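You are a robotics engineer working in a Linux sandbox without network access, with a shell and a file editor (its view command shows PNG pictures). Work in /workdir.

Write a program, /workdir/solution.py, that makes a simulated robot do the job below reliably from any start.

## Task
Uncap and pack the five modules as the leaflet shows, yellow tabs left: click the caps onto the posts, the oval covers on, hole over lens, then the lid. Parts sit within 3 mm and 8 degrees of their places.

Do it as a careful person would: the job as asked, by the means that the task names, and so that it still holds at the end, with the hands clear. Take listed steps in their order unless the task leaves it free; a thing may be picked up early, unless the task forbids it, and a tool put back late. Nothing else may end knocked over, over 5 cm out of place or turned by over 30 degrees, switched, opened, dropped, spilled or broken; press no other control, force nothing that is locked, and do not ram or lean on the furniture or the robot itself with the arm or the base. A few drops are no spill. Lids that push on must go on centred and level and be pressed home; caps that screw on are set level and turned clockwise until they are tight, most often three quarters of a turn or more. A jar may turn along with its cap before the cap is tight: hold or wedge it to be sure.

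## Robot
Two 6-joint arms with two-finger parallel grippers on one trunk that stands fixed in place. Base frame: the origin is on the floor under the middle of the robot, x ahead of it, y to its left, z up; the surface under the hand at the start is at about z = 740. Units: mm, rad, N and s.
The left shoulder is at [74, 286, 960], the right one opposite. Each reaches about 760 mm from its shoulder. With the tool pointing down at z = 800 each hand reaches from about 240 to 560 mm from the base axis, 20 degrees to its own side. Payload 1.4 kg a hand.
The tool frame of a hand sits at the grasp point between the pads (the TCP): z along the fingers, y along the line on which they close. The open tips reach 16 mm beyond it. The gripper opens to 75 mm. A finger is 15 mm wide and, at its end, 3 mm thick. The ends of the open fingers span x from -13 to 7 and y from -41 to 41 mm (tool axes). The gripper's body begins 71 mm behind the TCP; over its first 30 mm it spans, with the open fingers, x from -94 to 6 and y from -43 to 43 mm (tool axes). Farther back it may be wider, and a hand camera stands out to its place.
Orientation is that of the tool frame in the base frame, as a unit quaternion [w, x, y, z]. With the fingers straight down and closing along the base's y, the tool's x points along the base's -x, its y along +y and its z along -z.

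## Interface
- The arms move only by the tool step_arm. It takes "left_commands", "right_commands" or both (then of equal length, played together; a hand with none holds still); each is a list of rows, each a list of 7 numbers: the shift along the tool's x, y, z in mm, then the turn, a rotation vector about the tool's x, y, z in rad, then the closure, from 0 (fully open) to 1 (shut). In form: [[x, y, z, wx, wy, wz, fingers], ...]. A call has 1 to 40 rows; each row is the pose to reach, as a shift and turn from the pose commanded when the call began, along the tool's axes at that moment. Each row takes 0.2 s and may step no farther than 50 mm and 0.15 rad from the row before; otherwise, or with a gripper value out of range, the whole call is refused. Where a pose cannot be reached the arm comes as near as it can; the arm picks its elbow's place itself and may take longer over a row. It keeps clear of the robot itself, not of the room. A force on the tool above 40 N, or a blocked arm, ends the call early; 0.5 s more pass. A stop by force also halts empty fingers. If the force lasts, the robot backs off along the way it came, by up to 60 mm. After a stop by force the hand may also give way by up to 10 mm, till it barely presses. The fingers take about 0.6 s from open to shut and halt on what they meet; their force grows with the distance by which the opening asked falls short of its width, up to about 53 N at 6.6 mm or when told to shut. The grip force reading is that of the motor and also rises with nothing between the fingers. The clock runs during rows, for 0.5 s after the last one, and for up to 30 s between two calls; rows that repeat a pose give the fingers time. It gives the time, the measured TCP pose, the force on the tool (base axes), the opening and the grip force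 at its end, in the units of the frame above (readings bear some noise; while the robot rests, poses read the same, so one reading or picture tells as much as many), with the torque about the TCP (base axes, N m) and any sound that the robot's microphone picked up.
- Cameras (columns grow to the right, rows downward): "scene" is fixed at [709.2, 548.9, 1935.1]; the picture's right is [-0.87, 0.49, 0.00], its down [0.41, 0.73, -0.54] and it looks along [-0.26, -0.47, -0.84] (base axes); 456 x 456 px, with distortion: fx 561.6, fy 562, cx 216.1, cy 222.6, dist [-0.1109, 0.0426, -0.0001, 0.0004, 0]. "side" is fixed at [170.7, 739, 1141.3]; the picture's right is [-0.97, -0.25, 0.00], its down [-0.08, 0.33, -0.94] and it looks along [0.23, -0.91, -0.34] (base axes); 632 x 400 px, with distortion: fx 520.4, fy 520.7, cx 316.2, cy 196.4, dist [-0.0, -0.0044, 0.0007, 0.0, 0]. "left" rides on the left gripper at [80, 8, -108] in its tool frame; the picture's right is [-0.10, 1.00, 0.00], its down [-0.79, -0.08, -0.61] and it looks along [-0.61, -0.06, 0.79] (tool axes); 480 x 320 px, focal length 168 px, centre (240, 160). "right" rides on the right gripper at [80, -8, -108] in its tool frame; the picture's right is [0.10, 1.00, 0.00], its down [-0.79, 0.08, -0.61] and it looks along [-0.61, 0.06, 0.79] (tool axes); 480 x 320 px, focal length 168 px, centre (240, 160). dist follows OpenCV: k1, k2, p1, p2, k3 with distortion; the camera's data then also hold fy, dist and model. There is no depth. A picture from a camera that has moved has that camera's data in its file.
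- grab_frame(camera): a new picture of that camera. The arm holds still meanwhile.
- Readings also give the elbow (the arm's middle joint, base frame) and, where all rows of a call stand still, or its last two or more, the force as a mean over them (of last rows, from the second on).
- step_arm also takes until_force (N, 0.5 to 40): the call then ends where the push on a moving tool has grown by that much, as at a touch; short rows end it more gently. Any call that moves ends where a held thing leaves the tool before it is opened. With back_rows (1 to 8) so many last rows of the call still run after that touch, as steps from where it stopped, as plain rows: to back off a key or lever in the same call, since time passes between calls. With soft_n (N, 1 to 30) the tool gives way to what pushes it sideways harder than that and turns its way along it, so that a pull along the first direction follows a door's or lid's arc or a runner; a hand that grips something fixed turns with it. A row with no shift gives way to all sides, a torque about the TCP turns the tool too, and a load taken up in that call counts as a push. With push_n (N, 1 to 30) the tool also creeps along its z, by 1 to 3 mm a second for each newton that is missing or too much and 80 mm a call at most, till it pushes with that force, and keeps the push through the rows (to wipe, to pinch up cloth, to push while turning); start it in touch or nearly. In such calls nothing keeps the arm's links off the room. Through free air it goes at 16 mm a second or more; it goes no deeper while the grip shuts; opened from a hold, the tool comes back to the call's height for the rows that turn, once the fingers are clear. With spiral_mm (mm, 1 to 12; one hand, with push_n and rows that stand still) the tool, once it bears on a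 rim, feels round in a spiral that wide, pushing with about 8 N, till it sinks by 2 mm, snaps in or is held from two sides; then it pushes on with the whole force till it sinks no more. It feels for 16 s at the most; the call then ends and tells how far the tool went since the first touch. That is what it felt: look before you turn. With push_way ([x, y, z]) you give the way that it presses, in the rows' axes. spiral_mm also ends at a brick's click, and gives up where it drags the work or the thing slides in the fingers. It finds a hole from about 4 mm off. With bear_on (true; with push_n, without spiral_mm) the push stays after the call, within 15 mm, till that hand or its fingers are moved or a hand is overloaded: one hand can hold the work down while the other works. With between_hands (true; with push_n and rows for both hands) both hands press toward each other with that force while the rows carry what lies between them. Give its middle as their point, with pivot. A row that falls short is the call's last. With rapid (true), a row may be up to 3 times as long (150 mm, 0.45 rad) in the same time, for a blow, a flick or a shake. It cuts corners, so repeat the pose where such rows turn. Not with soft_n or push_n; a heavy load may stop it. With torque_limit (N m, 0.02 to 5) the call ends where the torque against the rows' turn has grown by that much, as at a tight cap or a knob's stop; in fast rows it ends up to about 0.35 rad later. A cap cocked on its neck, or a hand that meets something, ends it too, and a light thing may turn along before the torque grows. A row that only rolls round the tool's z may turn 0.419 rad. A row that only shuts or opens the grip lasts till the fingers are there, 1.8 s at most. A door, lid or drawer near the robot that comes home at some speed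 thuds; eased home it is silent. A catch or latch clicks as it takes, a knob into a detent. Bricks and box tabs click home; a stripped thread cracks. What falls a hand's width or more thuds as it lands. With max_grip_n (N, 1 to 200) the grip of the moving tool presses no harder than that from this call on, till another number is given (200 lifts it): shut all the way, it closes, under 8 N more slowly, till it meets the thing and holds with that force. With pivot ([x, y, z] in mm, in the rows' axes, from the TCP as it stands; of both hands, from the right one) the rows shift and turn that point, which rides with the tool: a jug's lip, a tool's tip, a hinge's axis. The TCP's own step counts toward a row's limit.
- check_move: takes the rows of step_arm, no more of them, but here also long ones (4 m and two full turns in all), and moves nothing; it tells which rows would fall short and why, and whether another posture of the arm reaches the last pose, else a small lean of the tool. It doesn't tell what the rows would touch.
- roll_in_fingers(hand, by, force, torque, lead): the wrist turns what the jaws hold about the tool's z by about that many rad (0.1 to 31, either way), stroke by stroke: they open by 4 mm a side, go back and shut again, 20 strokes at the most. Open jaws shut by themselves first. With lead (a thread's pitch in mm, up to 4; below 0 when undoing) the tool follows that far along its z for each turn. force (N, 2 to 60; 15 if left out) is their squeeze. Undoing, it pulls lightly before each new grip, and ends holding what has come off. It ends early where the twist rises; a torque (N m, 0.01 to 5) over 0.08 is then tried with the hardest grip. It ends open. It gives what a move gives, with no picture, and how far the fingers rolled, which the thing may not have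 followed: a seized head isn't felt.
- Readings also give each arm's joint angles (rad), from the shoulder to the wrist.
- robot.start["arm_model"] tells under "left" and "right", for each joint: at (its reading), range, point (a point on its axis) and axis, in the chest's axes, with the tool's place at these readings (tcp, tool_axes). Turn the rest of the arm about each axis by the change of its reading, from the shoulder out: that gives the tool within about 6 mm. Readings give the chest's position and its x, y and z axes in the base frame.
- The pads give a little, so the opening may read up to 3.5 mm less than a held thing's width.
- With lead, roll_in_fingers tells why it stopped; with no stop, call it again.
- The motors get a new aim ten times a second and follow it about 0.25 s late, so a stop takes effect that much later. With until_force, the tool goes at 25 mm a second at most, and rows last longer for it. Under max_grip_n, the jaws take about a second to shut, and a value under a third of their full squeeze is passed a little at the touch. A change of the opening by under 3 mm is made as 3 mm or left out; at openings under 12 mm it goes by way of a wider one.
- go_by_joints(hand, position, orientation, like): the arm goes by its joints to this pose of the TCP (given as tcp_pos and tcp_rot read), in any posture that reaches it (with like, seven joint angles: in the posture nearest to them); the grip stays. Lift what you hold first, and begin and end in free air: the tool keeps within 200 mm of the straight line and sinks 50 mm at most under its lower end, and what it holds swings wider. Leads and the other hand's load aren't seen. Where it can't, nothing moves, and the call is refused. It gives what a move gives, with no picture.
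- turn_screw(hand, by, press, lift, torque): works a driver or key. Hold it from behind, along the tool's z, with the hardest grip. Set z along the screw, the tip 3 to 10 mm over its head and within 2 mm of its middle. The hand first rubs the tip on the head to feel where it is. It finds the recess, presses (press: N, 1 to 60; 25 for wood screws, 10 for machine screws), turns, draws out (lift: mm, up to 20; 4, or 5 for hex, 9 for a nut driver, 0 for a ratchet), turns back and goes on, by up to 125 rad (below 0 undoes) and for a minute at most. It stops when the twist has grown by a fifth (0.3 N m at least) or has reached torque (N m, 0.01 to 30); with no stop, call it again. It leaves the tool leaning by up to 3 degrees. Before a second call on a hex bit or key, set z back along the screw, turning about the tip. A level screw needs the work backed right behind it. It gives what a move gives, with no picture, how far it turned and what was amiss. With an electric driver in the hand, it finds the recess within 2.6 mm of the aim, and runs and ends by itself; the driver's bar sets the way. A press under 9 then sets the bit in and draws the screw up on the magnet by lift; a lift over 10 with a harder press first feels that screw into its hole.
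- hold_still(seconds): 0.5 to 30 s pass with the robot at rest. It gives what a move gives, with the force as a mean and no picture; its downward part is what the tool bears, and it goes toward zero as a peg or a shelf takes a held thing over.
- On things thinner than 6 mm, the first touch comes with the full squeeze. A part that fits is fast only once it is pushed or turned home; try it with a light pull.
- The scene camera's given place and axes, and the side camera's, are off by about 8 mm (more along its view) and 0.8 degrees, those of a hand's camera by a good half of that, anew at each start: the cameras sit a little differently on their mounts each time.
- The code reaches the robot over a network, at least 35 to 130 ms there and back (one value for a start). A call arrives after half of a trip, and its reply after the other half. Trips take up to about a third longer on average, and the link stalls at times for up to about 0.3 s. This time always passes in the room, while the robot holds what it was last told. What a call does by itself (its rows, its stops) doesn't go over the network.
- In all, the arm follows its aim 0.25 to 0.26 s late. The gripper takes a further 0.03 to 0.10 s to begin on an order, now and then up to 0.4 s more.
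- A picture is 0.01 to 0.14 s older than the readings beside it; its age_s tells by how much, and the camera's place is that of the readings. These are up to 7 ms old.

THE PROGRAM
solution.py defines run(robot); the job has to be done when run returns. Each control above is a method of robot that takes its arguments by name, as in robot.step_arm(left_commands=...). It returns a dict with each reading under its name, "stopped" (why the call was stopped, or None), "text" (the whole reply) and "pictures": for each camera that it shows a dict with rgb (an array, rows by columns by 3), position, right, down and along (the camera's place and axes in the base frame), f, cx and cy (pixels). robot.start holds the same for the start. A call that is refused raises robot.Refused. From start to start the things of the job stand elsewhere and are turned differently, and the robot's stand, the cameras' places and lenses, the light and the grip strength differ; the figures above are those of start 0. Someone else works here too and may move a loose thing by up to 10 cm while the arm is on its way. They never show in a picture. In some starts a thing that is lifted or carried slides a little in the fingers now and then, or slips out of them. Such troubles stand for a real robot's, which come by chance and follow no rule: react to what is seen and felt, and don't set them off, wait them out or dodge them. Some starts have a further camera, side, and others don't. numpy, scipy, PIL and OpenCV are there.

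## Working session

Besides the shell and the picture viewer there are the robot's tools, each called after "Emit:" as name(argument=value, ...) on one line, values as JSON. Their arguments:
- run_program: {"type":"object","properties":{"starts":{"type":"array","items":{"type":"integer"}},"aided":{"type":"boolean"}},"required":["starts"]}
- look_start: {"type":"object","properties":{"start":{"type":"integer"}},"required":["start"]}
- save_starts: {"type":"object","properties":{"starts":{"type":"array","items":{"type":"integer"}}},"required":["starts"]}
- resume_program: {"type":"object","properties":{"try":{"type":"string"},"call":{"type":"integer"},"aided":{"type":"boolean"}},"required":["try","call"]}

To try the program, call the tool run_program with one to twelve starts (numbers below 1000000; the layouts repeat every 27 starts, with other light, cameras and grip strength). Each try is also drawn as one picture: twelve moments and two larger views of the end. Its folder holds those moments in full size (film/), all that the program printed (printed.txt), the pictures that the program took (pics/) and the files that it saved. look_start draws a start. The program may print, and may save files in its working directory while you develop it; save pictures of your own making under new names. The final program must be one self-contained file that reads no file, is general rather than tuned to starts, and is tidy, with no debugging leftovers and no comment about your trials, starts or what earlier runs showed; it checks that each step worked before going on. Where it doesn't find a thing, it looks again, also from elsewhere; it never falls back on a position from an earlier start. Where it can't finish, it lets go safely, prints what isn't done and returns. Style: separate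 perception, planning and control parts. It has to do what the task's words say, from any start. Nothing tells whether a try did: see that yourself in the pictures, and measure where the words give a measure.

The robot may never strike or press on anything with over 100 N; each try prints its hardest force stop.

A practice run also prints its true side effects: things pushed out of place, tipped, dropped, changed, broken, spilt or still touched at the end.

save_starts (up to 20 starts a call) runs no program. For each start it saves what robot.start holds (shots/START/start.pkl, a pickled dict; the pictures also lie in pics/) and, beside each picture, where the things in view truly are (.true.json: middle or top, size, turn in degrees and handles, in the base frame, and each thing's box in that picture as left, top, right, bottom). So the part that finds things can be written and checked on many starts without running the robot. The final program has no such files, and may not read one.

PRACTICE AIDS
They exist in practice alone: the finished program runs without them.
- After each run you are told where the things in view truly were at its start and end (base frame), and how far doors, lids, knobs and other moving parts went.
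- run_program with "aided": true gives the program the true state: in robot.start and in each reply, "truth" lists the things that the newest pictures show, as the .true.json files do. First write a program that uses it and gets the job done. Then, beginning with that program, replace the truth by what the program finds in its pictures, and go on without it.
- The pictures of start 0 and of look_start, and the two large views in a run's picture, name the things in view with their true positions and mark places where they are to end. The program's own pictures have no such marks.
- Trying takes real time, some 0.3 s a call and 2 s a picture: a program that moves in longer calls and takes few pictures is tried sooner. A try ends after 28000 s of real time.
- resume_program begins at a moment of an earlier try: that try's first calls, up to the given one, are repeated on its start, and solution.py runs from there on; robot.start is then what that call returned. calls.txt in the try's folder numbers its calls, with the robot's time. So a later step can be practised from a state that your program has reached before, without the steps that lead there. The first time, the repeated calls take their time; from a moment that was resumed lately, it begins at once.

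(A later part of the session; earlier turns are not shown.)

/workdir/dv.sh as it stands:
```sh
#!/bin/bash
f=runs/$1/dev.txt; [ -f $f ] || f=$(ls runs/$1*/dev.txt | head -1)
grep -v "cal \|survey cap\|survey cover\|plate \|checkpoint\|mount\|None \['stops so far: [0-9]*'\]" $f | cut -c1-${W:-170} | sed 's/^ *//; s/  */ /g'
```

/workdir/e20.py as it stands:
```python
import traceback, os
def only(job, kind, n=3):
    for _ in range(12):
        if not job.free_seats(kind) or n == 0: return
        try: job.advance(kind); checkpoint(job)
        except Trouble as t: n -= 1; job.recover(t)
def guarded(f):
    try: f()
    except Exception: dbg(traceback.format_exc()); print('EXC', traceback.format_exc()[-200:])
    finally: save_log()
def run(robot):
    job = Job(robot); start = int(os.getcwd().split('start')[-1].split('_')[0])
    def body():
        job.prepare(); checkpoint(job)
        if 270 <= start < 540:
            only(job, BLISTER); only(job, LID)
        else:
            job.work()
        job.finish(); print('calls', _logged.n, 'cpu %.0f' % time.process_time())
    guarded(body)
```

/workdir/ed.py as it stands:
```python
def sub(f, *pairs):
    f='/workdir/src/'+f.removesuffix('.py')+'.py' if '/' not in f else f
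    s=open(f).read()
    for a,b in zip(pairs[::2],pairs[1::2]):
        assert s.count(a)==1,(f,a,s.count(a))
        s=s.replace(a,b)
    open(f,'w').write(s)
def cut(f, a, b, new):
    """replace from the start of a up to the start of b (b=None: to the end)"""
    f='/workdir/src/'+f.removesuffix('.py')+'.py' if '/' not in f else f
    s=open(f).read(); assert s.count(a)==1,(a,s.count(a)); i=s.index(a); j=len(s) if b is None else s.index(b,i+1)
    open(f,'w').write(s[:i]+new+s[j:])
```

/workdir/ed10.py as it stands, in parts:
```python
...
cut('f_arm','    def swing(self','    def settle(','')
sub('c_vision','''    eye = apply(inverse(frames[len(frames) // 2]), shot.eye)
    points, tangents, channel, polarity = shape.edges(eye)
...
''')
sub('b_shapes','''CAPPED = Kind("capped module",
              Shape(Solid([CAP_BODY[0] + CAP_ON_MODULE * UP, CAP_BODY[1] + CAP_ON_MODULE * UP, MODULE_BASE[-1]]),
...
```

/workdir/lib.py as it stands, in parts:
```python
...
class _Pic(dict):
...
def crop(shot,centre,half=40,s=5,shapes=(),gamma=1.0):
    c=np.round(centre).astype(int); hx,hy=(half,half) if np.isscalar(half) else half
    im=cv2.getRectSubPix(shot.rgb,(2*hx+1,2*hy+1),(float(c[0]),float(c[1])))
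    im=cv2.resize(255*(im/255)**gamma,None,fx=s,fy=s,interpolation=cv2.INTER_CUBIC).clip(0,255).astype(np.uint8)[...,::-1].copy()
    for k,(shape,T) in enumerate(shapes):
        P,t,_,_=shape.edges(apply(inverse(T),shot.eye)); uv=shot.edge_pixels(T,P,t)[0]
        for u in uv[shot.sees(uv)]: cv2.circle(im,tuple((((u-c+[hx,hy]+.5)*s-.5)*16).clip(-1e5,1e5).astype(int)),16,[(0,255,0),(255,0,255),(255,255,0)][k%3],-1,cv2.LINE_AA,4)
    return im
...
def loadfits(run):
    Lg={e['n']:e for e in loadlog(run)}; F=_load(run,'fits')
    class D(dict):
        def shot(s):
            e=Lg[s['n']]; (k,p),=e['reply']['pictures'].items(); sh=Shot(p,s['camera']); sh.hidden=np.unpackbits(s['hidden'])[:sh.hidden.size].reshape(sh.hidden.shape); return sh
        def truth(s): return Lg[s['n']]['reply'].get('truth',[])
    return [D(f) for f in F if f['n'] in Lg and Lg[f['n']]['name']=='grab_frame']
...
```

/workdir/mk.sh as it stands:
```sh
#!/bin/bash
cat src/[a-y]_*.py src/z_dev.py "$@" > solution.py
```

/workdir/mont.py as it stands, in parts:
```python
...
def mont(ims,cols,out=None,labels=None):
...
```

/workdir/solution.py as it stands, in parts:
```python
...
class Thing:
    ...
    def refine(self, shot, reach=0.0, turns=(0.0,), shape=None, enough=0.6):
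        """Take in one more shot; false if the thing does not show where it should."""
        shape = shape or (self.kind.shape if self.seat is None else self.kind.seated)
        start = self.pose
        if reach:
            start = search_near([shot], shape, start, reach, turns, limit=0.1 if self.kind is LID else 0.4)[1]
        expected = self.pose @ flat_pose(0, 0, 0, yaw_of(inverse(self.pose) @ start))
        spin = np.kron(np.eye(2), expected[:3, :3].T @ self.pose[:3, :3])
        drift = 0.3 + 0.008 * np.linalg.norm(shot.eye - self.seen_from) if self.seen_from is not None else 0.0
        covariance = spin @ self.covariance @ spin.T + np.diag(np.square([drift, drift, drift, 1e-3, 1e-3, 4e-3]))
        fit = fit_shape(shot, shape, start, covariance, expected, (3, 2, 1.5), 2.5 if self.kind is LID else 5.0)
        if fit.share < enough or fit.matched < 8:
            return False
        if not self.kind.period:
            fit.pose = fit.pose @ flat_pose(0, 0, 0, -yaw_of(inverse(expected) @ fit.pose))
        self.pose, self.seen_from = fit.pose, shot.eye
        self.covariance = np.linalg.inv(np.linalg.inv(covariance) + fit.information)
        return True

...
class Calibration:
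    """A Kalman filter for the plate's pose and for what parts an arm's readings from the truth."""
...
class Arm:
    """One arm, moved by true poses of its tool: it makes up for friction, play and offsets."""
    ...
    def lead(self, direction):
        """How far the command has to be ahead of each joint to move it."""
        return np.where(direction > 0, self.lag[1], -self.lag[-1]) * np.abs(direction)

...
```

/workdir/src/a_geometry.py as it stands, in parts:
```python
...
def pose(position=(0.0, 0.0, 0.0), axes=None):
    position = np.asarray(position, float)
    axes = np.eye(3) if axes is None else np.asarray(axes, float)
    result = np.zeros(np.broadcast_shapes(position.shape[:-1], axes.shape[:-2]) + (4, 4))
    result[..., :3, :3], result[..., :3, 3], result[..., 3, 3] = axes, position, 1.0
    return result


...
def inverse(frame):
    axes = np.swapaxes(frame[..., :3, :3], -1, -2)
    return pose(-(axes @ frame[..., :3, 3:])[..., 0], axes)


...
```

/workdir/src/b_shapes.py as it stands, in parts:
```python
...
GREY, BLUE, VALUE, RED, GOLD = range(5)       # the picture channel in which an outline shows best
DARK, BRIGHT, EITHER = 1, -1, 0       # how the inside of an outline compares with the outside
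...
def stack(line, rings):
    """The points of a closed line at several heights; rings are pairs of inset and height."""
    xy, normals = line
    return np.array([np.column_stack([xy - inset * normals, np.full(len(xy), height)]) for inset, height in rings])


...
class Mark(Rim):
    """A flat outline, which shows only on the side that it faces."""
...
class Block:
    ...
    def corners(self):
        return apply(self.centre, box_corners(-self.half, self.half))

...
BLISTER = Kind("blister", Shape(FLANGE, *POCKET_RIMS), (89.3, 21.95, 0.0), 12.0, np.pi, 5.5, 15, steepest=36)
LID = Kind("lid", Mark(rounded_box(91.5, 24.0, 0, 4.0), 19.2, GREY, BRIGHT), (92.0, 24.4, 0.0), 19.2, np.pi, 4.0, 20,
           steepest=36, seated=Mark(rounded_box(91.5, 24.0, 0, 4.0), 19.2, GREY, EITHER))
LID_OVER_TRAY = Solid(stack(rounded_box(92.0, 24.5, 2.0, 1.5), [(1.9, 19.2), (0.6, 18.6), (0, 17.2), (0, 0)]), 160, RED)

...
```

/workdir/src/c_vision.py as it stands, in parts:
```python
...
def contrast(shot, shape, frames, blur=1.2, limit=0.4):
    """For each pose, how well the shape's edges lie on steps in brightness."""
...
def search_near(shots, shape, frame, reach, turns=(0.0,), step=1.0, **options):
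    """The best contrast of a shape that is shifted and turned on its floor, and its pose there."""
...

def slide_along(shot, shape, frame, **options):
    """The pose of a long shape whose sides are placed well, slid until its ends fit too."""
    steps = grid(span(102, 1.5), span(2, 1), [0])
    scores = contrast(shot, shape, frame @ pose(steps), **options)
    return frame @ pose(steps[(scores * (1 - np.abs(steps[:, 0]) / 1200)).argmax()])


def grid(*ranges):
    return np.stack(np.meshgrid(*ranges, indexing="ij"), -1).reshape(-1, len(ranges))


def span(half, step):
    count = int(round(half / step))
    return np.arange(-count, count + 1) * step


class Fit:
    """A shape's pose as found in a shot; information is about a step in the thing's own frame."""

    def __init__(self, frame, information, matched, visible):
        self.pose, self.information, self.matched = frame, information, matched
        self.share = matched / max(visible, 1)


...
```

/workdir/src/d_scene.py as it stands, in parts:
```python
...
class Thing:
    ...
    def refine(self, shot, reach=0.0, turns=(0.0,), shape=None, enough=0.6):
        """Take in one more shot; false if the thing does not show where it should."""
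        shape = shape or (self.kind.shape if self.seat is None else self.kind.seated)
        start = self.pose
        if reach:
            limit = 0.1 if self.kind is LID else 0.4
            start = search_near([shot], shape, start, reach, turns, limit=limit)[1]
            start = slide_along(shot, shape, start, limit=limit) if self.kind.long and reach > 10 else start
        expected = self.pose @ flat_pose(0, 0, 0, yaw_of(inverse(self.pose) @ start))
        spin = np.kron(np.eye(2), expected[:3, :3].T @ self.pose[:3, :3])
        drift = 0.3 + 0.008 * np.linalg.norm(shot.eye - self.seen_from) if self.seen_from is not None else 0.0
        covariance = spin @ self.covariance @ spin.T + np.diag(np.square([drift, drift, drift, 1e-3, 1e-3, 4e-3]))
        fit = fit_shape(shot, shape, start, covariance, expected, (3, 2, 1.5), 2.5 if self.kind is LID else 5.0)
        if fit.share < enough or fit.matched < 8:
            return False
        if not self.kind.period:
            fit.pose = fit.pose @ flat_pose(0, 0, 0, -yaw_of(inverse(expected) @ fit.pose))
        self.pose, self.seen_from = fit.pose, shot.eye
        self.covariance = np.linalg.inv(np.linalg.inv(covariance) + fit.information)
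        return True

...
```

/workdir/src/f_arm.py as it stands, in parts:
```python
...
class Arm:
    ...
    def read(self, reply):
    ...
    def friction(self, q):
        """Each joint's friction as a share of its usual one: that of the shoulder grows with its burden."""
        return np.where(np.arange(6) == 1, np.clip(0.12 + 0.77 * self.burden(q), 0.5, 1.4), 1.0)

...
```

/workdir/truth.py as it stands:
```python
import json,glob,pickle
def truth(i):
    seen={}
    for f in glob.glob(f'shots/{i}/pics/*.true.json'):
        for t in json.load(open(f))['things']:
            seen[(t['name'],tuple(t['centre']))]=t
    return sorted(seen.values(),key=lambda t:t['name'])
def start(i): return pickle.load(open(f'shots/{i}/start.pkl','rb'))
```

```bash
cd /workdir && cat > r8.py <<'E'
from lib import *
ims=[];lab=[]
for run,n,k in (('043_start8',64,BLISTER),('043_start1',1278,LID),('044_start15',93,BLISTER),('044_start15',1181,LID)):
    f=[f for f in loadfits(run) if f['n']==n and f['by']=='refine' and f['shape'].corners.shape==k.shape.corners.shape and np.allclose(f['shape'].corners,k.shape.corners)][0]
    sh=f.shot(); T=slide_along(sh,k.shape,f['start'],limit=.1 if k is LID else .4)
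    ims.append(crop(sh,(240,160),(239,159),1.3,[(f['shape'],f['pose']),(f['shape'],T)],.8)); lab.append(str(n)); print(n,f['share'],f['pose'][:3,3], f['start'][:3,3])
mont(ims,2,'v/a.png',lab)
E
python r8.py; grep -n " 64 \| 66 \| 62 " runs/043_start8/dev.txt | head -4;  grep -n " 1278 \| 1280 \| 1282 " runs/043_start1/dev.txt | head -4
```

```text
64 0.9817073170731707 [ 431.14 -125.67  738.77] [ 431.15 -124.08  740.  ]
1278 0.972972972972973 [ 264.15 -328.15  741.38] [ 265.85 -328.75  740.  ]
93 1.0 [ 353.46 -257.45  739.2 ] [ 353.03 -256.97  740.  ]
1181 0.8333333333333334 [ 275.49 -187.82  736.59] [ 274.63 -188.18  737.71]
38:    64 recognise blister [ 431.1 -125.7  738.8] yaw 87 err [ 1.2  0.4 -1.2] yaw 0.2 
39:    66 sight blister [ 431.5 -125.9  738.3] yaw 87 err [ 1.5  0.2 -1.7] yaw 0.1 
955:    1278 survey lid [ 264.2 -328.2  741.4] yaw 97  
956:    1278 survey cover [ 686.1 -408.1  740.1] yaw 47 err [-5.9  1.9  0.3] yaw 2.3 front 0.10
957:checkpoint 1278 cpu 177
959:checkpoint 1278 cpu 178
```

View /workdir/v/a.png

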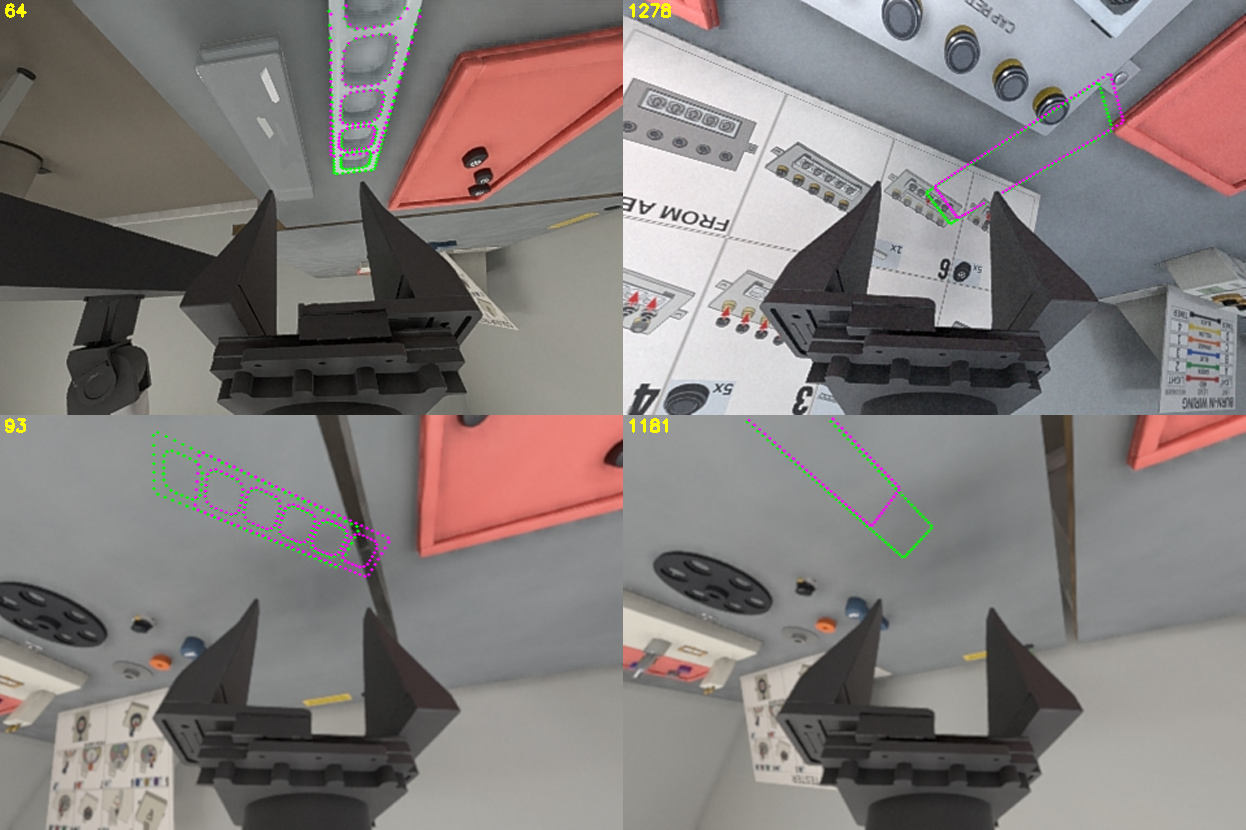

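```bash
cd /workdir && cat > ed11.py <<'E'
from ed import *
cut('c_vision','def slide_along','def grid(*ranges):','''def slide_lid(shot, frame):
    """The pose of a lid whose sides are placed well, slid until its ends fit too."""
    steps = grid(span(102, 1.5), span(2, 1), [0])
    scores = sum(contrast(shot, shape, frame @ pose(steps), limit=0.1) for shape in (LID.shape, LID_ENDS))
    return frame @ pose(steps[(scores * (1 - np.abs(steps[:, 0]) / 600)).argmax()])


''')
sub('d_scene','''            limit = 0.1 if self.kind is LID else 0.4
            start = search_near([shot], shape, start, reach, turns, limit=limit)[1]
            start = slide_along(shot, shape, start, limit=limit) if self.kind.long and reach > 10 else start
''','''            start = search_near([shot], shape, start, reach, turns, limit=0.1 if self.kind is LID else 0.4)[1]
        if self.kind is LID and reach > 10:
            start = slide_lid(shot, start)
''')
sub('b_shapes','LID_OVER_TRAY =','''LID_ENDS = Mark((grid([-91.5, 91.5], span(20, 2)), grid([-1, 1], np.zeros(21))), 19.2, GREY, BRIGHT)
LID_OVER_TRAY =''')
s=open('src/c_vision.py').read(); i=s.index('def grid(*ranges):'); j=s.index('class Fit:'); blk=s[i:j]
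open('src/c_vision.py','w').write(s[:i]+s[j:])
s=open('src/a_geometry.py').read(); print(s[:1500]); 
E
python ed11.py; grep -n "^def \|^class " src/a_geometry.py
```

```text
"""Uncap five camera modules and pack them in a blister, as the leaflet shows.

The file has five parts: geometry, the shapes of the things, perception, planning and
control. Lengths are in mm and angles in rad; a pose is a 4 x 4 matrix in the base frame.
"""
import collections
import contextlib
import functools
import itertools

import cv2
import numpy as np
from scipy.optimize import linprog
from scipy.spatial.transform import Rotation

# ======================================================================================
# Geometry
# ======================================================================================

DEG = np.pi / 180
UP = np.array([0.0, 0.0, 1.0])
FINGERS_DOWN = np.diag([-1.0, 1.0, -1.0])


def skew(v):
    v = np.asarray(v, float)
    m = np.zeros(v.shape[:-1] + (3, 3))
    m[..., 2, 1], m[..., 0, 2], m[..., 1, 0] = v[..., 0], v[..., 1], v[..., 2]
    return m - np.swapaxes(m, -1, -2)


def rotation(vector):
    """Rotation matrices of one or many rotation vectors."""
    vector = np.asarray(vector, float)
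    angle = np.linalg.norm(vector, axis=-1)[..., None, None]
    k = skew(vector)
    return np.eye(3) + np.sinc(angle / np.pi) * k + 0.5 * np.sinc(angle / (2 * np.pi)) ** 2 * k @ k


def rotation_vector(matrix):
    return Rotation.from_matrix(matrix).as_rotvec()


def pose(position=(0.0, 0.0, 0.0), axes=None):
    position = np.asarray(position, float)
    axes = np.eye(3) if axes is None else np.asarray(axes, float)
    result = np.zeros(np.bro
25:def skew(v):
32:def rotation(vector):
40:def rotation_vector(matrix):
44:def pose(position=(0.0, 0.0, 0.0), axes=None):
52:def flat_pose(x, y, z, yaw=0.0):
56:def inverse(frame):
61:def apply(frame, points):
66:def step_pose(step):
72:def pose_step(frame):
76:def shifted(frame, shift):
82:def raised(frame, height):
86:def between(a, b, share):
93:def yaw_of(frame):
97:def tilt_of(frame):
101:def wrap(angle, period=2 * np.pi):
105:def nearest_rotation(matrix):
110:def tool_axes(yaw=0.0, lean=0.0):
115:class Chain:
```

```bash
cd /workdir && cat > ed11.py <<'E'
from ed import *
sub('a_geometry','def skew(v):','''def grid(*ranges):
    """All combinations of values from the ranges, one in each row."""
    return np.stack(np.meshgrid(*ranges, indexing="ij"), -1).reshape(-1, len(ranges))


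def span(half, step):
    count = int(round(half / step))
    return np.arange(-count, count + 1) * step


def skew(v):''')
E
python ed11.py; cat > r9.py <<'E'
from lib import *
import glob,re
for run in sorted(glob.glob('runs/04[1234]*')+glob.glob('runs/03[6789]*')):
    ns={int(m) for m in re.findall(r'(\d+) (?:recognise|sight) lid',open(run+'/dev.txt').read())}
    run=run[5:]
    if not ns: continue
    try: F=loadfits(run)
    except Exception as e: continue
    out=[]
    for f in F:
        if f['by']!='refine' or f['n'] not in ns: continue
        T=slide_lid(f.shot(),f['start'])
        out.append('%d:%.0f'%(f['n'],(inverse(f['start'])@T)[0,3]))
    print(run,*out)
    del F
E
python r9.py
```

```text
036_start2 134:0 136:0 138:0
036_start24 91:0 93:0 122:0 124:0 126:0
042_start274 87:2 89:0 91:0
042_start275 84:0 86:0 88:0
042_start279 102:0 104:0 106:0
042_start3 1756:0 1758:0 1760:0
042_start6 2298:0 2300:0 2302:6
043_start7 1005:0 1007:0 1009:0 1011:0
044_start10 1215:0 1217:0 1219:0
044_start11 1248:3 1250:0 1252:0 1254:-2 1297:15
044_start13 1650:0 1652:0 1654:0
044_start14 1149:-44 1151:-33 1153:-20 1155:-17 1157:-14
044_start20 1264:0 1266:0 1268:0
044_start9 1395:0 1397:0 1399:0 1401:0
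```

```bash
cd /workdir && rm -f runs/03[0-9]*/log.pkl runs/04[01]*/log.pkl && ./mk.sh e20.py && python -c "import ast;ast.parse(open('solution.py').read())" && python - <<'E'
from lib import *
class L: reading=start(0); arms=[]
a=Arm(L(),'right',Calibration())
print(a.friction(a.q), a.lead(a.q,np.array([1,-1,0,0,1,0]),np.full(6,.1)))
E
```

```text
[1.   0.88 1.   1.   1.   1.  ] [ 0.01 -0.02  0.01  0.02  0.02  0.01]
```

Emit:
run_program(starts=[0,1,2,8,11,12,14,16], aided=true)

```text
start 0: the program ran to its end; ended at 2302 s after 1423 calls; force stops 0; side effects: none; picture: runs/045_start0/film.png
truly, at the start (base frame, mm): blister strip middle [306.0, -141.0, 746.0], turned -94.0 degrees; sample module middle [430.0, 254.0, 758.0], turned -49.0 degrees; sample module middle [436.0, 149.0, 758.0], turned -144.0 degrees; sample module middle [373.0, 195.0, 758.0], turned 26.0 degrees; sample module middle [308.0, 241.0, 758.0], turned -104.0 degrees; sample module middle [315.0, 134.0, 758.0], turned 76.0 degrees; round transport cap middle [430.0, 254.0, 765.0], turned -49.0 degrees; oval face cover middle [667.0, -348.0, 745.0], turned 122.0 degrees; round transport cap middle [436.0, 149.0, 765.0], turned -144.0 degrees; oval face cover middle [463.0, -329.0, 753.0], turned 175.0 degrees; round transport cap middle [373.0, 195.0, 765.0], turned 26.0 degrees; oval face cover middle [510.0, -434.0, 753.0], turned 150.0 degrees; round transport cap middle [308.0, 241.0, 765.0], turned -104.0 degrees; oval face cover middle [389.0, -461.0, 745.0], turned 115.0 degrees; round transport cap middle [315.0, 134.0, 765.0], turned 76.0 degrees; oval face cover middle [472.0, -480.0, 753.0], turned -41.0 degrees
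truly, at the end (base frame, mm): blister strip middle [395.0, -120.0, 756.0], turned -90.0 degrees; sample module middle [395.0, -52.0, 761.0], turned -91.0 degrees; sample module middle [394.0, -87.0, 761.0], turned -91.0 degrees; sample module middle [394.0, -121.0, 761.0], turned -88.0 degrees; sample module middle [394.0, -188.0, 761.0], turned -90.0 degrees; sample module middle [394.0, -154.0, 761.0], turned -92.0 degrees; round transport cap middle [470.0, -210.0, 767.0], turned 27.0 degrees; oval face cover middle [395.0, -52.0, 768.0], turned -90.0 degrees; round transport cap middle [470.0, -30.0, 767.0], turned -83.0 degrees; oval face cover middle [394.0, -121.0, 768.0], turned -90.0 degrees; round transport cap middle [470.0, -120.0, 767.0], turned 68.0 degrees; oval face cover middle [394.0, -154.0, 768.0], turned -91.0 degrees; round transport cap middle [470.0, -165.0, 767.0], turned -73.0 degrees; oval face cover middle [394.0, -188.0, 768.0], turned -90.0 degrees; round transport cap middle [470.0, -75.0, 767.0], turned -15.0 degrees; oval face cover middle [395.0, -87.0, 768.0], turned -90.0 degrees
All five modules are packed.
calls 1423 cpu 192

start 1: the program ran to its end; ended at 2158 s after 1372 calls; force stops 0; side effects: none; picture: runs/045_start1/film.png
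truly, at the start (base frame, mm): blister strip middle [355.0, -409.0, 746.0], turned -92.0 degrees; sample module middle [396.0, 211.0, 758.0], turned -52.0 degrees; sample module middle [397.0, 106.0, 758.0], turned -147.0 degrees; sample module middle [337.0, 155.0, 758.0], turned 23.0 degrees; sample module middle [274.0, 204.0, 758.0], turned -107.0 degrees; sample module middle [275.0, 97.0, 758.0], turned 73.0 degrees; round transport cap middle [396.0, 211.0, 765.0], turned -52.0 degrees; oval face cover middle [470.0, -269.0, 745.0], turned 114.0 degrees; round transport cap middle [397.0, 106.0, 765.0], turned -147.0 degrees; oval face cover middle [449.0, -337.0, 753.0], turned 119.0 degrees; round transport cap middle [337.0, 155.0, 765.0], turned 23.0 degrees; oval face cover middle [496.0, -380.0, 753.0], turned 165.0 degrees; round transport cap middle [274.0, 204.0, 765.0], turned -107.0 degrees; oval face cover middle [430.0, -404.0, 753.0], turned -1.0 degrees; round transport cap middle [275.0, 97.0, 765.0], turned 73.0 degrees; oval face cover middle [692.0, -410.0, 745.0], turned 45.0 degrees
truly, at the end (base frame, mm): blister strip middle [395.0, -119.0, 756.0], turned 90.0 degrees; sample module middle [393.0, -188.0, 761.0], turned -89.0 degrees; sample module middle [394.0, -120.0, 761.0], turned -93.0 degrees; sample module middle [393.0, -87.0, 761.0], turned -92.0 degrees; sample module middle [393.0, -153.0, 761.0], turned -88.0 degrees; sample module middle [393.0, -51.0, 761.0], turned -89.0 degrees; round transport cap middle [470.0, -75.0, 767.0], turned 179.0 degrees; oval face cover middle [393.0, -153.0, 768.0], turned -89.0 degrees; round transport cap middle [470.0, -210.0, 767.0], turned 130.0 degrees; oval face cover middle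 [393.0, -188.0, 768.0], turned -90.0 degrees; round transport cap middle [470.0, -120.0, 767.0], turned -105.0 degrees; oval face cover middle [393.0, -87.0, 768.0], turned -91.0 degrees; round transport cap middle [470.0, -165.0, 767.0], turned -78.0 degrees; oval face cover middle [394.0, -120.0, 768.0], turned -93.0 degrees; round transport cap middle [470.0, -30.0, 767.0], turned 150.0 degrees; oval face cover middle [393.0, -51.0, 768.0], turned -91.0 degrees
All five modules are packed.
calls 1372 cpu 195

start 2: the program ran to its end; ended at 2142 s after 1366 calls; force stops 0; side effects: none; picture: runs/045_start2/film.png
truly, at the start (base frame, mm): blister strip middle [353.0, -274.0, 746.0], turned -90.0 degrees; sample module middle [539.0, 374.0, 758.0], turned -53.0 degrees; sample module middle [538.0, 269.0, 758.0], turned -148.0 degrees; sample module middle [479.0, 319.0, 758.0], turned 22.0 degrees; sample module middle [417.0, 369.0, 758.0], turned -108.0 degrees; sample module middle [416.0, 262.0, 758.0], turned 72.0 degrees; round transport cap middle [539.0, 374.0, 765.0], turned -53.0 degrees; oval face cover middle [509.0, -182.0, 745.0], turned -47.0 degrees; round transport cap middle [538.0, 269.0, 765.0], turned -148.0 degrees; oval face cover middle [494.0, -329.0, 753.0], turned 4.0 degrees; round transport cap middle [479.0, 319.0, 765.0], turned 22.0 degrees; oval face cover middle [546.0, -310.0, 753.0], turned 71.0 degrees; round transport cap middle [417.0, 369.0, 765.0], turned -108.0 degrees; oval face cover middle [454.0, -404.0, 753.0], turned 170.0 degrees; round transport cap middle [416.0, 262.0, 765.0], turned 72.0 degrees; oval face cover middle [352.0, -340.0, 747.0], turned 53.0 degrees
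truly, at the end (base frame, mm): blister strip middle [396.0, -20.0, 756.0], turned -90.0 degrees; sample module middle [395.0, -20.0, 761.0], turned -90.0 degrees; sample module middle [395.0, 47.0, 761.0], turned -86.0 degrees; sample module middle [395.0, -54.0, 761.0], turned -89.0 degrees; sample module middle [395.0, 14.0, 761.0], turned -89.0 degrees; sample module middle [395.0, -88.0, 761.0], turned -91.0 degrees; round transport cap middle [470.0, -65.0, 767.0], turned -59.0 degrees; oval face cover middle [395.0, 47.0, 768.0], turned -90.0 degrees; round transport cap middle [470.0, -110.0, 767.0], turned -179.0 degrees; oval face cover middle [395.0, -88.0, 768.0], turned -90.0 degrees; round transport cap middle [470.0, -20.0, 767.0], turned 113.0 degrees; oval face cover middle [395.0, -54.0, 768.0], turned -88.0 degrees; round transport cap middle [470.0, 70.0, 767.0], turned -61.0 degrees; oval face cover middle [395.0, -20.0, 768.0], turned -90.0 degrees; round transport cap middle [470.0, 25.0, 767.0], turned 140.0 degrees; oval face cover middle [395.0, 14.0, 768.0], turned -90.0 degrees
All five modules are packed.
calls 1366 cpu 186

start 8: the program ran to its end; ended at 3437 s after 1998 calls; force stops 0; side effects: none; picture: runs/045_start8/film.png
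truly, at the start (base frame, mm): blister strip middle [430.0, -126.0, 746.0], turned 87.0 degrees; sample module middle [545.0, 411.0, 758.0], turned -55.0 degrees; sample module middle [542.0, 306.0, 758.0], turned -150.0 degrees; sample module middle [483.0, 357.0, 758.0], turned 20.0 degrees; sample module middle [423.0, 409.0, 758.0], turned -110.0 degrees; sample module middle [420.0, 302.0, 758.0], turned 70.0 degrees; round transport cap middle [545.0, 411.0, 765.0], turned -55.0 degrees; oval face cover middle [704.0, -36.0, 745.0], turned 78.0 degrees; round transport cap middle [542.0, 306.0, 765.0], turned -150.0 degrees; oval face cover middle [548.0, -216.0, 753.0], turned -3.0 degrees; round transport cap middle [483.0, 357.0, 765.0], turned 20.0 degrees; oval face cover middle [668.0, -91.0, 745.0], turned 96.0 degrees; round transport cap middle [423.0, 409.0, 765.0], turned -110.0 degrees; oval face cover middle [580.0, -262.0, 753.0], turned 25.0 degrees; round transport cap middle [420.0, 302.0, 765.0], turned 70.0 degrees; oval face cover middle [595.0, -303.0, 753.0], turned -87.0 degrees
truly, at the end (base frame, mm): blister strip middle [494.0, 80.0, 756.0], turned 90.0 degrees; sample module middle [495.0, 80.0, 761.0], turned -88.0 degrees; sample module middle [387.0, 193.0, 752.0], turned 169.0 degrees; sample module middle [495.0, 147.0, 761.0], turned -89.0 degrees; sample module middle [494.0, 46.0, 761.0], turned -91.0 degrees; sample module middle [493.0, 114.0, 761.0], turned -86.0 degrees; round transport cap middle [570.0, -10.0, 767.0], turned 157.0 degrees; oval face cover middle [493.0, 114.0, 768.0], turned -88.0 degrees; round transport cap middle [570.0, 35.0, 767.0], turned -16.0 degrees; oval face cover middle [392.0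, 63.0, 745.0], turned 19.0 degrees; round transport cap middle [570.0, 170.0, 767.0], turned -104.0 degrees; oval face cover middle [495.0, 147.0, 768.0], turned -89.0 degrees; round transport cap middle [570.0, 125.0, 767.0], turned -18.0 degrees; oval face cover middle [495.0, 80.0, 768.0], turned -89.0 degrees; round transport cap middle [570.0, 80.0, 767.0], turned -105.0 degrees; oval face cover middle [494.0, 46.0, 768.0], turned -89.0 degrees
Not done: 1 modules in the pockets, 1 covers on the modules, the lid on the blister
calls 1998 cpu 403

start 11: the program ran to its end; ended at 2119 s after 1486 calls; force stops 0; side effects: none; picture: runs/045_start11/film.png
truly, at the start (base frame, mm): blister strip middle [338.0, -218.0, 746.0], turned -91.0 degrees; sample module middle [507.0, 408.0, 758.0], turned -56.0 degrees; sample module middle [501.0, 303.0, 758.0], turned -151.0 degrees; sample module middle [444.0, 356.0, 758.0], turned 19.0 degrees; sample module middle [385.0, 409.0, 758.0], turned -111.0 degrees; sample module middle [379.0, 302.0, 758.0], turned 69.0 degrees; round transport cap middle [507.0, 408.0, 765.0], turned -56.0 degrees; oval face cover middle [555.0, -44.0, 745.0], turned 67.0 degrees; round transport cap middle [501.0, 303.0, 765.0], turned -151.0 degrees; oval face cover middle [427.0, -252.0, 753.0], turned -155.0 degrees; round transport cap middle [444.0, 356.0, 765.0], turned 19.0 degrees; oval face cover middle [468.0, -297.0, 753.0], turned 80.0 degrees; round transport cap middle [385.0, 409.0, 765.0], turned -111.0 degrees; oval face cover middle [574.0, -166.0, 745.0], turned 42.0 degrees; round transport cap middle [379.0, 302.0, 765.0], turned 69.0 degrees; oval face cover middle [437.0, -351.0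, 753.0], turned 23.0 degrees
truly, at the end (base frame, mm): blister strip middle [394.0, 30.0, 756.0], turned -90.0 degrees; sample module middle [394.0, 64.0, 761.0], turned -87.0 degrees; sample module middle [393.0, -4.0, 761.0], turned -90.0 degrees; sample module middle [394.0, 97.0, 761.0], turned -89.0 degrees; sample module middle [395.0, -37.0, 761.0], turned -89.0 degrees; sample module middle [393.0, 30.0, 761.0], turned -92.0 degrees; round transport cap middle [470.0, -60.0, 767.0], turned 63.0 degrees; oval face cover middle [393.0, 30.0, 768.0], turned -91.0 degrees; round transport cap middle [470.0, 75.0, 767.0], turned 107.0 degrees; oval face cover middle [394.0, 64.0, 768.0], turned -89.0 degrees; round transport cap middle [470.0, -15.0, 767.0], turned 82.0 degrees; oval face cover middle [393.0, -4.0, 768.0], turned -90.0 degrees; round transport cap middle [470.0, 120.0, 767.0], turned -157.0 degrees; oval face cover middle [395.0, -37.0, 768.0], turned -90.0 degrees; round transport cap middle [470.0, 30.0, 767.0], turned -50.0 degrees; oval face cover middle [394.0, 97.0, 768.0], turned -90.0 degrees
All five modules are packed.
calls 1486 cpu 170

start 12: the program ran to its end; ended at 1675 s after 995 calls; force stops 0; side effects: none; picture: runs/045_start12/film.png
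truly, at the start (base frame, mm): blister strip middle [307.0, -263.0, 746.0], turned 77.0 degrees; sample module middle [432.0, 474.0, 758.0], turned -41.0 degrees; sample module middle [454.0, 372.0, 758.0], turned -136.0 degrees; sample module middle [385.0, 408.0, 758.0], turned 34.0 degrees; sample module middle [314.0, 443.0, 758.0], turned -96.0 degrees; sample module middle [337.0, 338.0, 758.0], turned 84.0 degrees; round transport cap middle [432.0, 474.0, 765.0], turned -41.0 degrees; oval face cover middle [479.0, -121.0, 753.0], turned -133.0 degrees; round transport cap middle [454.0, 372.0, 765.0], turned -136.0 degrees; oval face cover middle [453.0, -255.0, 753.0], turned 12.0 degrees; round transport cap middle [385.0, 408.0, 765.0], turned 34.0 degrees; oval face cover middle [514.0, -223.0, 753.0], turned -89.0 degrees; round transport cap middle [314.0, 443.0, 765.0], turned -96.0 degrees; oval face cover middle [414.0, -371.0, 745.0], turned 79.0 degrees; round transport cap middle [337.0, 338.0, 765.0], turned 84.0 degrees; oval face cover middle [505.0, -385.0, 745.0], turned 165.0 degrees
truly, at the end (base frame, mm): blister strip middle [395.0, 80.0, 756.0], turned 90.0 degrees; sample module middle [394.0, 114.0, 761.0], turned -92.0 degrees; sample module middle [394.0, 47.0, 761.0], turned -89.0 degrees; sample module middle [394.0, 148.0, 761.0], turned -88.0 degrees; sample module middle [396.0, 81.0, 761.0], turned -87.0 degrees; sample module middle [394.0, 13.0, 761.0], turned -88.0 degrees; round transport cap middle [470.0, 125.0, 767.0], turned -145.0 degrees; oval face cover middle [394.0, 13.0, 768.0], turned -90.0 degrees; oval face cover middle [394.0, 148.0, 768.0], turned -90.0 degrees; round transport cap middle [470.0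, 35.0, 767.0], turned -91.0 degrees; oval face cover middle [396.0, 81.0, 768.0], turned -90.0 degrees; round transport cap middle [470.0, 80.0, 767.0], turned -33.0 degrees; oval face cover middle [394.0, 114.0, 768.0], turned -92.0 degrees; round transport cap middle [470.0, -10.0, 767.0], turned 150.0 degrees; oval face cover middle [395.0, 47.0, 768.0], turned -91.0 degrees; blister lid middle [396.0, 84.0, 768.0], turned 90.0 degrees
All five modules are packed.
calls 995 cpu 131

start 14: the program ran to its end; ended at 1859 s after 1177 calls; force stops 0; side effects: none; picture: runs/045_start14/film.png
truly, at the start (base frame, mm): blister strip middle [300.0, -312.0, 746.0], turned -93.0 degrees; sample module middle [406.0, 343.0, 758.0], turned -43.0 degrees; sample module middle [425.0, 239.0, 758.0], turned -138.0 degrees; sample module middle [357.0, 278.0, 758.0], turned 32.0 degrees; sample module middle [287.0, 316.0, 758.0], turned -98.0 degrees; sample module middle [306.0, 211.0, 758.0], turned 82.0 degrees; round transport cap middle [406.0, 343.0, 765.0], turned -43.0 degrees; oval face cover middle [591.0, -197.0, 745.0], turned 134.0 degrees; round transport cap middle [425.0, 239.0, 765.0], turned -138.0 degrees; oval face cover middle [403.0, -241.0, 753.0], turned -69.0 degrees; round transport cap middle [357.0, 278.0, 765.0], turned 32.0 degrees; oval face cover middle [464.0, -271.0, 753.0], turned 78.0 degrees; round transport cap middle [287.0, 316.0, 765.0], turned -98.0 degrees; oval face cover middle [332.0, -374.0, 745.0], turned -90.0 degrees; round transport cap middle [306.0, 211.0, 765.0], turned 82.0 degrees; oval face cover middle [571.0, -402.0, 745.0], turned 178.0 degrees
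truly, at the end (base frame, mm): blister strip middle [346.0, -20.0, 756.0], turned -90.0 degrees; sample module middle [344.0, -19.0, 761.0], turned -89.0 degrees; sample module middle [345.0, 14.0, 761.0], turned -90.0 degrees; sample module middle [345.0, -52.0, 761.0], turned -90.0 degrees; sample module middle [345.0, 47.0, 761.0], turned -89.0 degrees; sample module middle [345.0, -87.0, 761.0], turned -88.0 degrees; round transport cap middle [420.0, -20.0, 767.0], turned -171.0 degrees; oval face cover middle [345.0, 14.0, 768.0], turned -89.0 degrees; round transport cap middle [420.0, -65.0, 768.0], turned 72.0 degrees; oval face cover middle [345.0, -52.0, 768.0], turned -91.0 degrees; round transport cap middle [420.0, 70.0, 767.0], turned -57.0 degrees; oval face cover middle [345.0, -19.0, 768.0], turned -90.0 degrees; round transport cap middle [420.0, -110.0, 767.0], turned 10.0 degrees; oval face cover middle [345.0, 47.0, 768.0], turned -89.0 degrees; round transport cap middle [420.0, 25.0, 767.0], turned -25.0 degrees; oval face cover middle [346.0, -87.0, 768.0], turned -90.0 degrees
All five modules are packed.
calls 1177 cpu 178

start 16: the program ran to its end; ended at 1799 s after 1118 calls; force stops 0; side effects: none; picture: runs/045_start16/film.png
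truly, at the start (base frame, mm): blister strip middle [353.0, -276.0, 746.0], turned -91.0 degrees; sample module middle [410.0, 358.0, 758.0], turned -59.0 degrees; sample module middle [398.0, 254.0, 758.0], turned -154.0 degrees; sample module middle [344.0, 310.0, 758.0], turned 16.0 degrees; sample module middle [288.0, 366.0, 758.0], turned -114.0 degrees; sample module middle [276.0, 260.0, 758.0], turned 66.0 degrees; round transport cap middle [410.0, 358.0, 765.0], turned -59.0 degrees; oval face cover middle [535.0, -159.0, 745.0], turned 38.0 degrees; round transport cap middle [398.0, 254.0, 765.0], turned -154.0 degrees; oval face cover middle [450.0, -230.0, 753.0], turned 156.0 degrees; round transport cap middle [344.0, 310.0, 765.0], turned 16.0 degrees; oval face cover middle [494.0, -269.0, 753.0], turned -72.0 degrees; round transport cap middle [288.0, 366.0, 765.0], turned -114.0 degrees; oval face cover middle [518.0, -386.0, 753.0], turned 16.0 degrees; round transport cap middle [276.0, 260.0, 765.0], turned 66.0 degrees; oval face cover middle [598.0, -400.0, 745.0], turned -32.0 degrees
truly, at the end (base frame, mm): blister strip middle [396.0, -20.0, 756.0], turned -90.0 degrees; sample module middle [395.0, 48.0, 761.0], turned -89.0 degrees; sample module middle [395.0, -54.0, 761.0], turned -93.0 degrees; sample module middle [394.0, 12.0, 761.0], turned -89.0 degrees; sample module middle [395.0, -88.0, 761.0], turned -92.0 degrees; sample module middle [395.0, -21.0, 761.0], turned -91.0 degrees; round transport cap middle [470.0, -110.0, 767.0], turned -33.0 degrees; oval face cover middle [395.0, -88.0, 768.0], turned -92.0 degrees; round transport cap middle [470.0, 25.0, 767.0], turned -96.0 degrees; oval face cover middle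 [395.0, 48.0, 768.0], turned -90.0 degrees; round transport cap middle [470.0, -20.0, 767.0], turned -122.0 degrees; oval face cover middle [395.0, -54.0, 768.0], turned -91.0 degrees; round transport cap middle [470.0, 70.0, 767.0], turned 140.0 degrees; oval face cover middle [395.0, -21.0, 768.0], turned -89.0 degrees; round transport cap middle [470.0, -65.0, 767.0], turned -128.0 degrees; oval face cover middle [395.0, 12.0, 768.0], turned -88.0 degrees
All five modules are packed.
calls 1118 cpu 150
```

```bash
cd /workdir; for s in 0 1 2 8 11 12 14 16; do echo "== $s"; grep "TROUBLE\|CRASH" runs/045_start$s/dev.txt | cut -c1-110 | uniq -c | head -8; done; ./dv.sh 045_start12 | tail -22; cat lidv.py
```

```text
== 0
      1 TROUBLE the cap does not click home
      1 TROUBLE the fingers do not close on the module's head
      1 TROUBLE the module finds no way into its seat
== 1
      1 TROUBLE no cap is in sight
      1 TROUBLE what seemed a cover is a overturned cover
== 2
      1 TROUBLE the right hand was stopped: stopped in row 5 (right hand): the held thing left the tool; the commanded
      1 TROUBLE the cover slipped out of the fingers
      2 TROUBLE the cover is not where it was
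      1 TROUBLE the cap does not click home
== 8
      1 TROUBLE the module is not where it was
      2 TROUBLE no module is in sight
      1 TROUBLE the fingers did not close on the module
      2 TROUBLE the module is not where it was
      1 TROUBLE the fingers did not close on the module
      4 TROUBLE the module is not where it was
      1 TROUBLE the right hand did not get through: None
== 11
      1 TROUBLE the cap does not click home
      1 TROUBLE the cap finds no way into its seat
== 12
== 14
      1 TROUBLE the right hand did not get through: stopped in row 2 (right hand): the held thing left the tool; the c
      1 TROUBLE the lid slipped out of the fingers
== 16
in hand 1 [-0.01 -0.02 0.01] [-0.05 0.01 -0.01] askew -0.2
948 held cover [394.9 148.2 762. ] yaw -90 err [0.9 1.2 0.1] yaw -0.0 front 3.20
DOWN cover [-0.9 -0.3 -1. 0.1 0.5 -0. ] -0.9 1
plan lid left cost 0.1 final True lean 8 askew 0 open 60.8 [395.2 80.11 755.49]
956 recognise lid [267. -53.3 739.6] yaw 74 
958 sight lid [268. -53.2 741. ] yaw 74 
960 sight lid [268.1 -52.5 740.6] yaw 74 
hovering [ 0.16 -0.87 19.53]
arrived [ 0.23 -1.4 0.73]
settled [ 0.23 -1.4 0.73]
closed 49.0 expected 49.1
in hand 1 [-0.1 0.03 -0.29] [ 0.12 -0.09 -0.1 ] askew -0.0
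964 held lid [267.9 -52.5 765.9] yaw 74 
deliver lid 0 cost 0.0 True
gauged [-4.04 0.32 -0.34 -0.5 1.16 0.54] [0.14 0.14 0.63 0.01 0.01 0. ]
hovers [ 0.18 -0.08 9.14 0.33 0.01 -0.06]
983 inspect True 758.0 lid [396. 78.9 757.1] yaw 91 
push 8 [-1.7 0.8 11.9] [393.26 81.04 792.67] 0.0
push 14 [-2.1 1.3 19.3] [392.58 80.63 792.07] 0.0
push 21 [-1.4 0.2 25.1] [390.55 81.83 790.58] 0.0
push 26 [-1.1 0.3 28.3] [389.73 82.52 789.46] 0.0
# 993 step_arm None ['heard: snap']
from lib import *
import sys
ims=[];lab=[]
for run in sys.argv[1:]:
    ns=[int(l.split()[0]) for l in open(f'runs/{run}/dev.txt') if 'inspect' in l and ' lid ' in l]
    F=loadfits(run)
    for n in ns[-2:]:
        f=[f for f in F if f['n']==n and f['by']=='refine'][-1]; sh=f.shot()
        ims.append(crop(sh,sh.project(apply(f['pose'],[0,0,10])),(90,32),4,[],1.)); lab.append('%s %d'%(run[9:],n))
mont(ims,2,'v/a.png',lab)
```

```bash
cd /workdir && for s in 0 1 2 11 12 14 16; do echo "== $s"; ./dv.sh 045_start$s | sed -n '/gauged/,$p' | tr '\n' ';' | cut -c1-520; echo; done; python lidv.py 045_start12 045_start0 045_start1 045_start16; ls runs/045_start12/film
```

```text
== 0
gauged [-2.39 -0.68 0.53 0.28 1.49 -0.22] [0.1 0.11 0.27 0.01 0. 0. ];hovers [-0.28 0.41 9.22 0.16 0.05 -0.04];1415 inspect True 756.5 lid [ 396.4 -116.2 756.3] yaw -90 ;push 8 [-1.6 -0.4 11.6] [ 395.36 -120.53 793.36] 0.0;# 1420 step_arm None ['heard: snap'];push 14 [-0.3 0.6 18.9] [ 395.04 -121.33 792.03] 0.0;

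== 1
gauged [-2.35 0.21 -0.23 -0.21 2.75 -0.35] [0.13 0.13 0.55 0.01 0. 0. ];hovers [-0. -0.25 7.61 0.14 0.04 0.04];1364 inspect True 755.8 lid [ 398.5 -116.9 753.9] yaw -91 ;push 8 [ 1.3 0.6 12.8] [ 393.15 -119.81 791.2 ] 0.0;# 1369 step_arm None ['heard: snap'];push 14 [ 0.1 -0.3 17.7] [ 392.8 -120.43 789.6 ] 0.0;

== 2
gauged [-4.03 -0.03 -1.56 0.5 -0.62 -0.54] [0.16 0.15 0.55 0.01 0. 0. ];hovers [-1.77 0.78 8.69 0.62 1.06 0.16];1357 inspect True 757.1 lid [394.6 -17.6 756.6] yaw -90 ;push 8 [-1. -0.5 10.1] [391.33 -20.36 791.59] 0.0;# 1363 step_arm None ['heard: snap'];push 14 [-0.4 -1. 16.7] [390.88 -19.94 789.18] 0.0;

== 11
gauged [ 4.03 0.49 0.5 -0.41 -0.76 -0.29] [0.15 0.14 0.61 0.01 0.01 0. ];hovers [-0.22 -0.44 7.53 -0.05 0.53 -0.14];1472 inspect True 757.8 lid [396.3 30. 755.7] yaw 89 ;push 8 [-1.2 -1.9 13. ] [393.88 29.64 791.46] 0.0;push 14 [-2. -3. 18.6] [393.08 29.51 790.11] 0.0;push 21 [-0.8 -3.1 24.6] [391.22 30.99 787.96] 0.0;push 26 [ 0.2 -4.7 27.5] [391.04 30.88 787.57] 0.0;# 1484 step_arm None ['heard: snap'];

== 12
gauged [-4.04 0.32 -0.34 -0.5 1.16 0.54] [0.14 0.14 0.63 0.01 0.01 0. ];hovers [ 0.18 -0.08 9.14 0.33 0.01 -0.06];983 inspect True 758.0 lid [396. 78.9 757.1] yaw 91 ;push 8 [-1.7 0.8 11.9] [393.26 81.04 792.67] 0.0;push 14 [-2.1 1.3 19.3] [392.58 80.63 792.07] 0.0;push 21 [-1.4 0.2 25.1] [390.55 81.83 790.58] 0.0;push 26 [-1.1 0.3 28.3] [389.73 82.52 789.46] 0.0;# 993 step_arm None ['heard: snap'];

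== 14
gauged [ 0.44 0.2 0.25 -0.52 -0.17 -0.25] [0.26 0.15 0.88 0.01 0.01 0. ];hovers [-0.05 0.27 7.97 0.21 -0.16 -0.03];1165 inspect True 757.6 lid [344.7 -19.9 757.3] yaw 90 ;push 8 [ 0. -0.9 12.5] [343.67 -20.64 792.54] 0.0;# 1173 step_arm None ['heard: snap'];push 14 [ 0.5 -0.4 18.3] [343.15 -20.48 790.84] 0.0;

== 16
gauged [ 0.42 0.2 -3.63 -0.04 -0.54 -0.07] [0.11 0.1 0.34 0.01 0. 0. ];hovers [ 0.09 -0.21 9.13 -0.12 0.14 0.25];1107 inspect True 756.8 lid [395.8 -16.7 756.3] yaw 90 ;# 1114 step_arm None ['heard: snap'];push 8 [-0.5 -1.6 13.4] [391.99 -17.34 790.95] 0.0;

00_0s.png
01_44s.png
02_111s.png
03_184s.png
04_285s.png
05_393s.png
06_608s.png
07_830s.png
08_1024s.png
09_1196s.png
10_1470s.png
11_1675s.png
```

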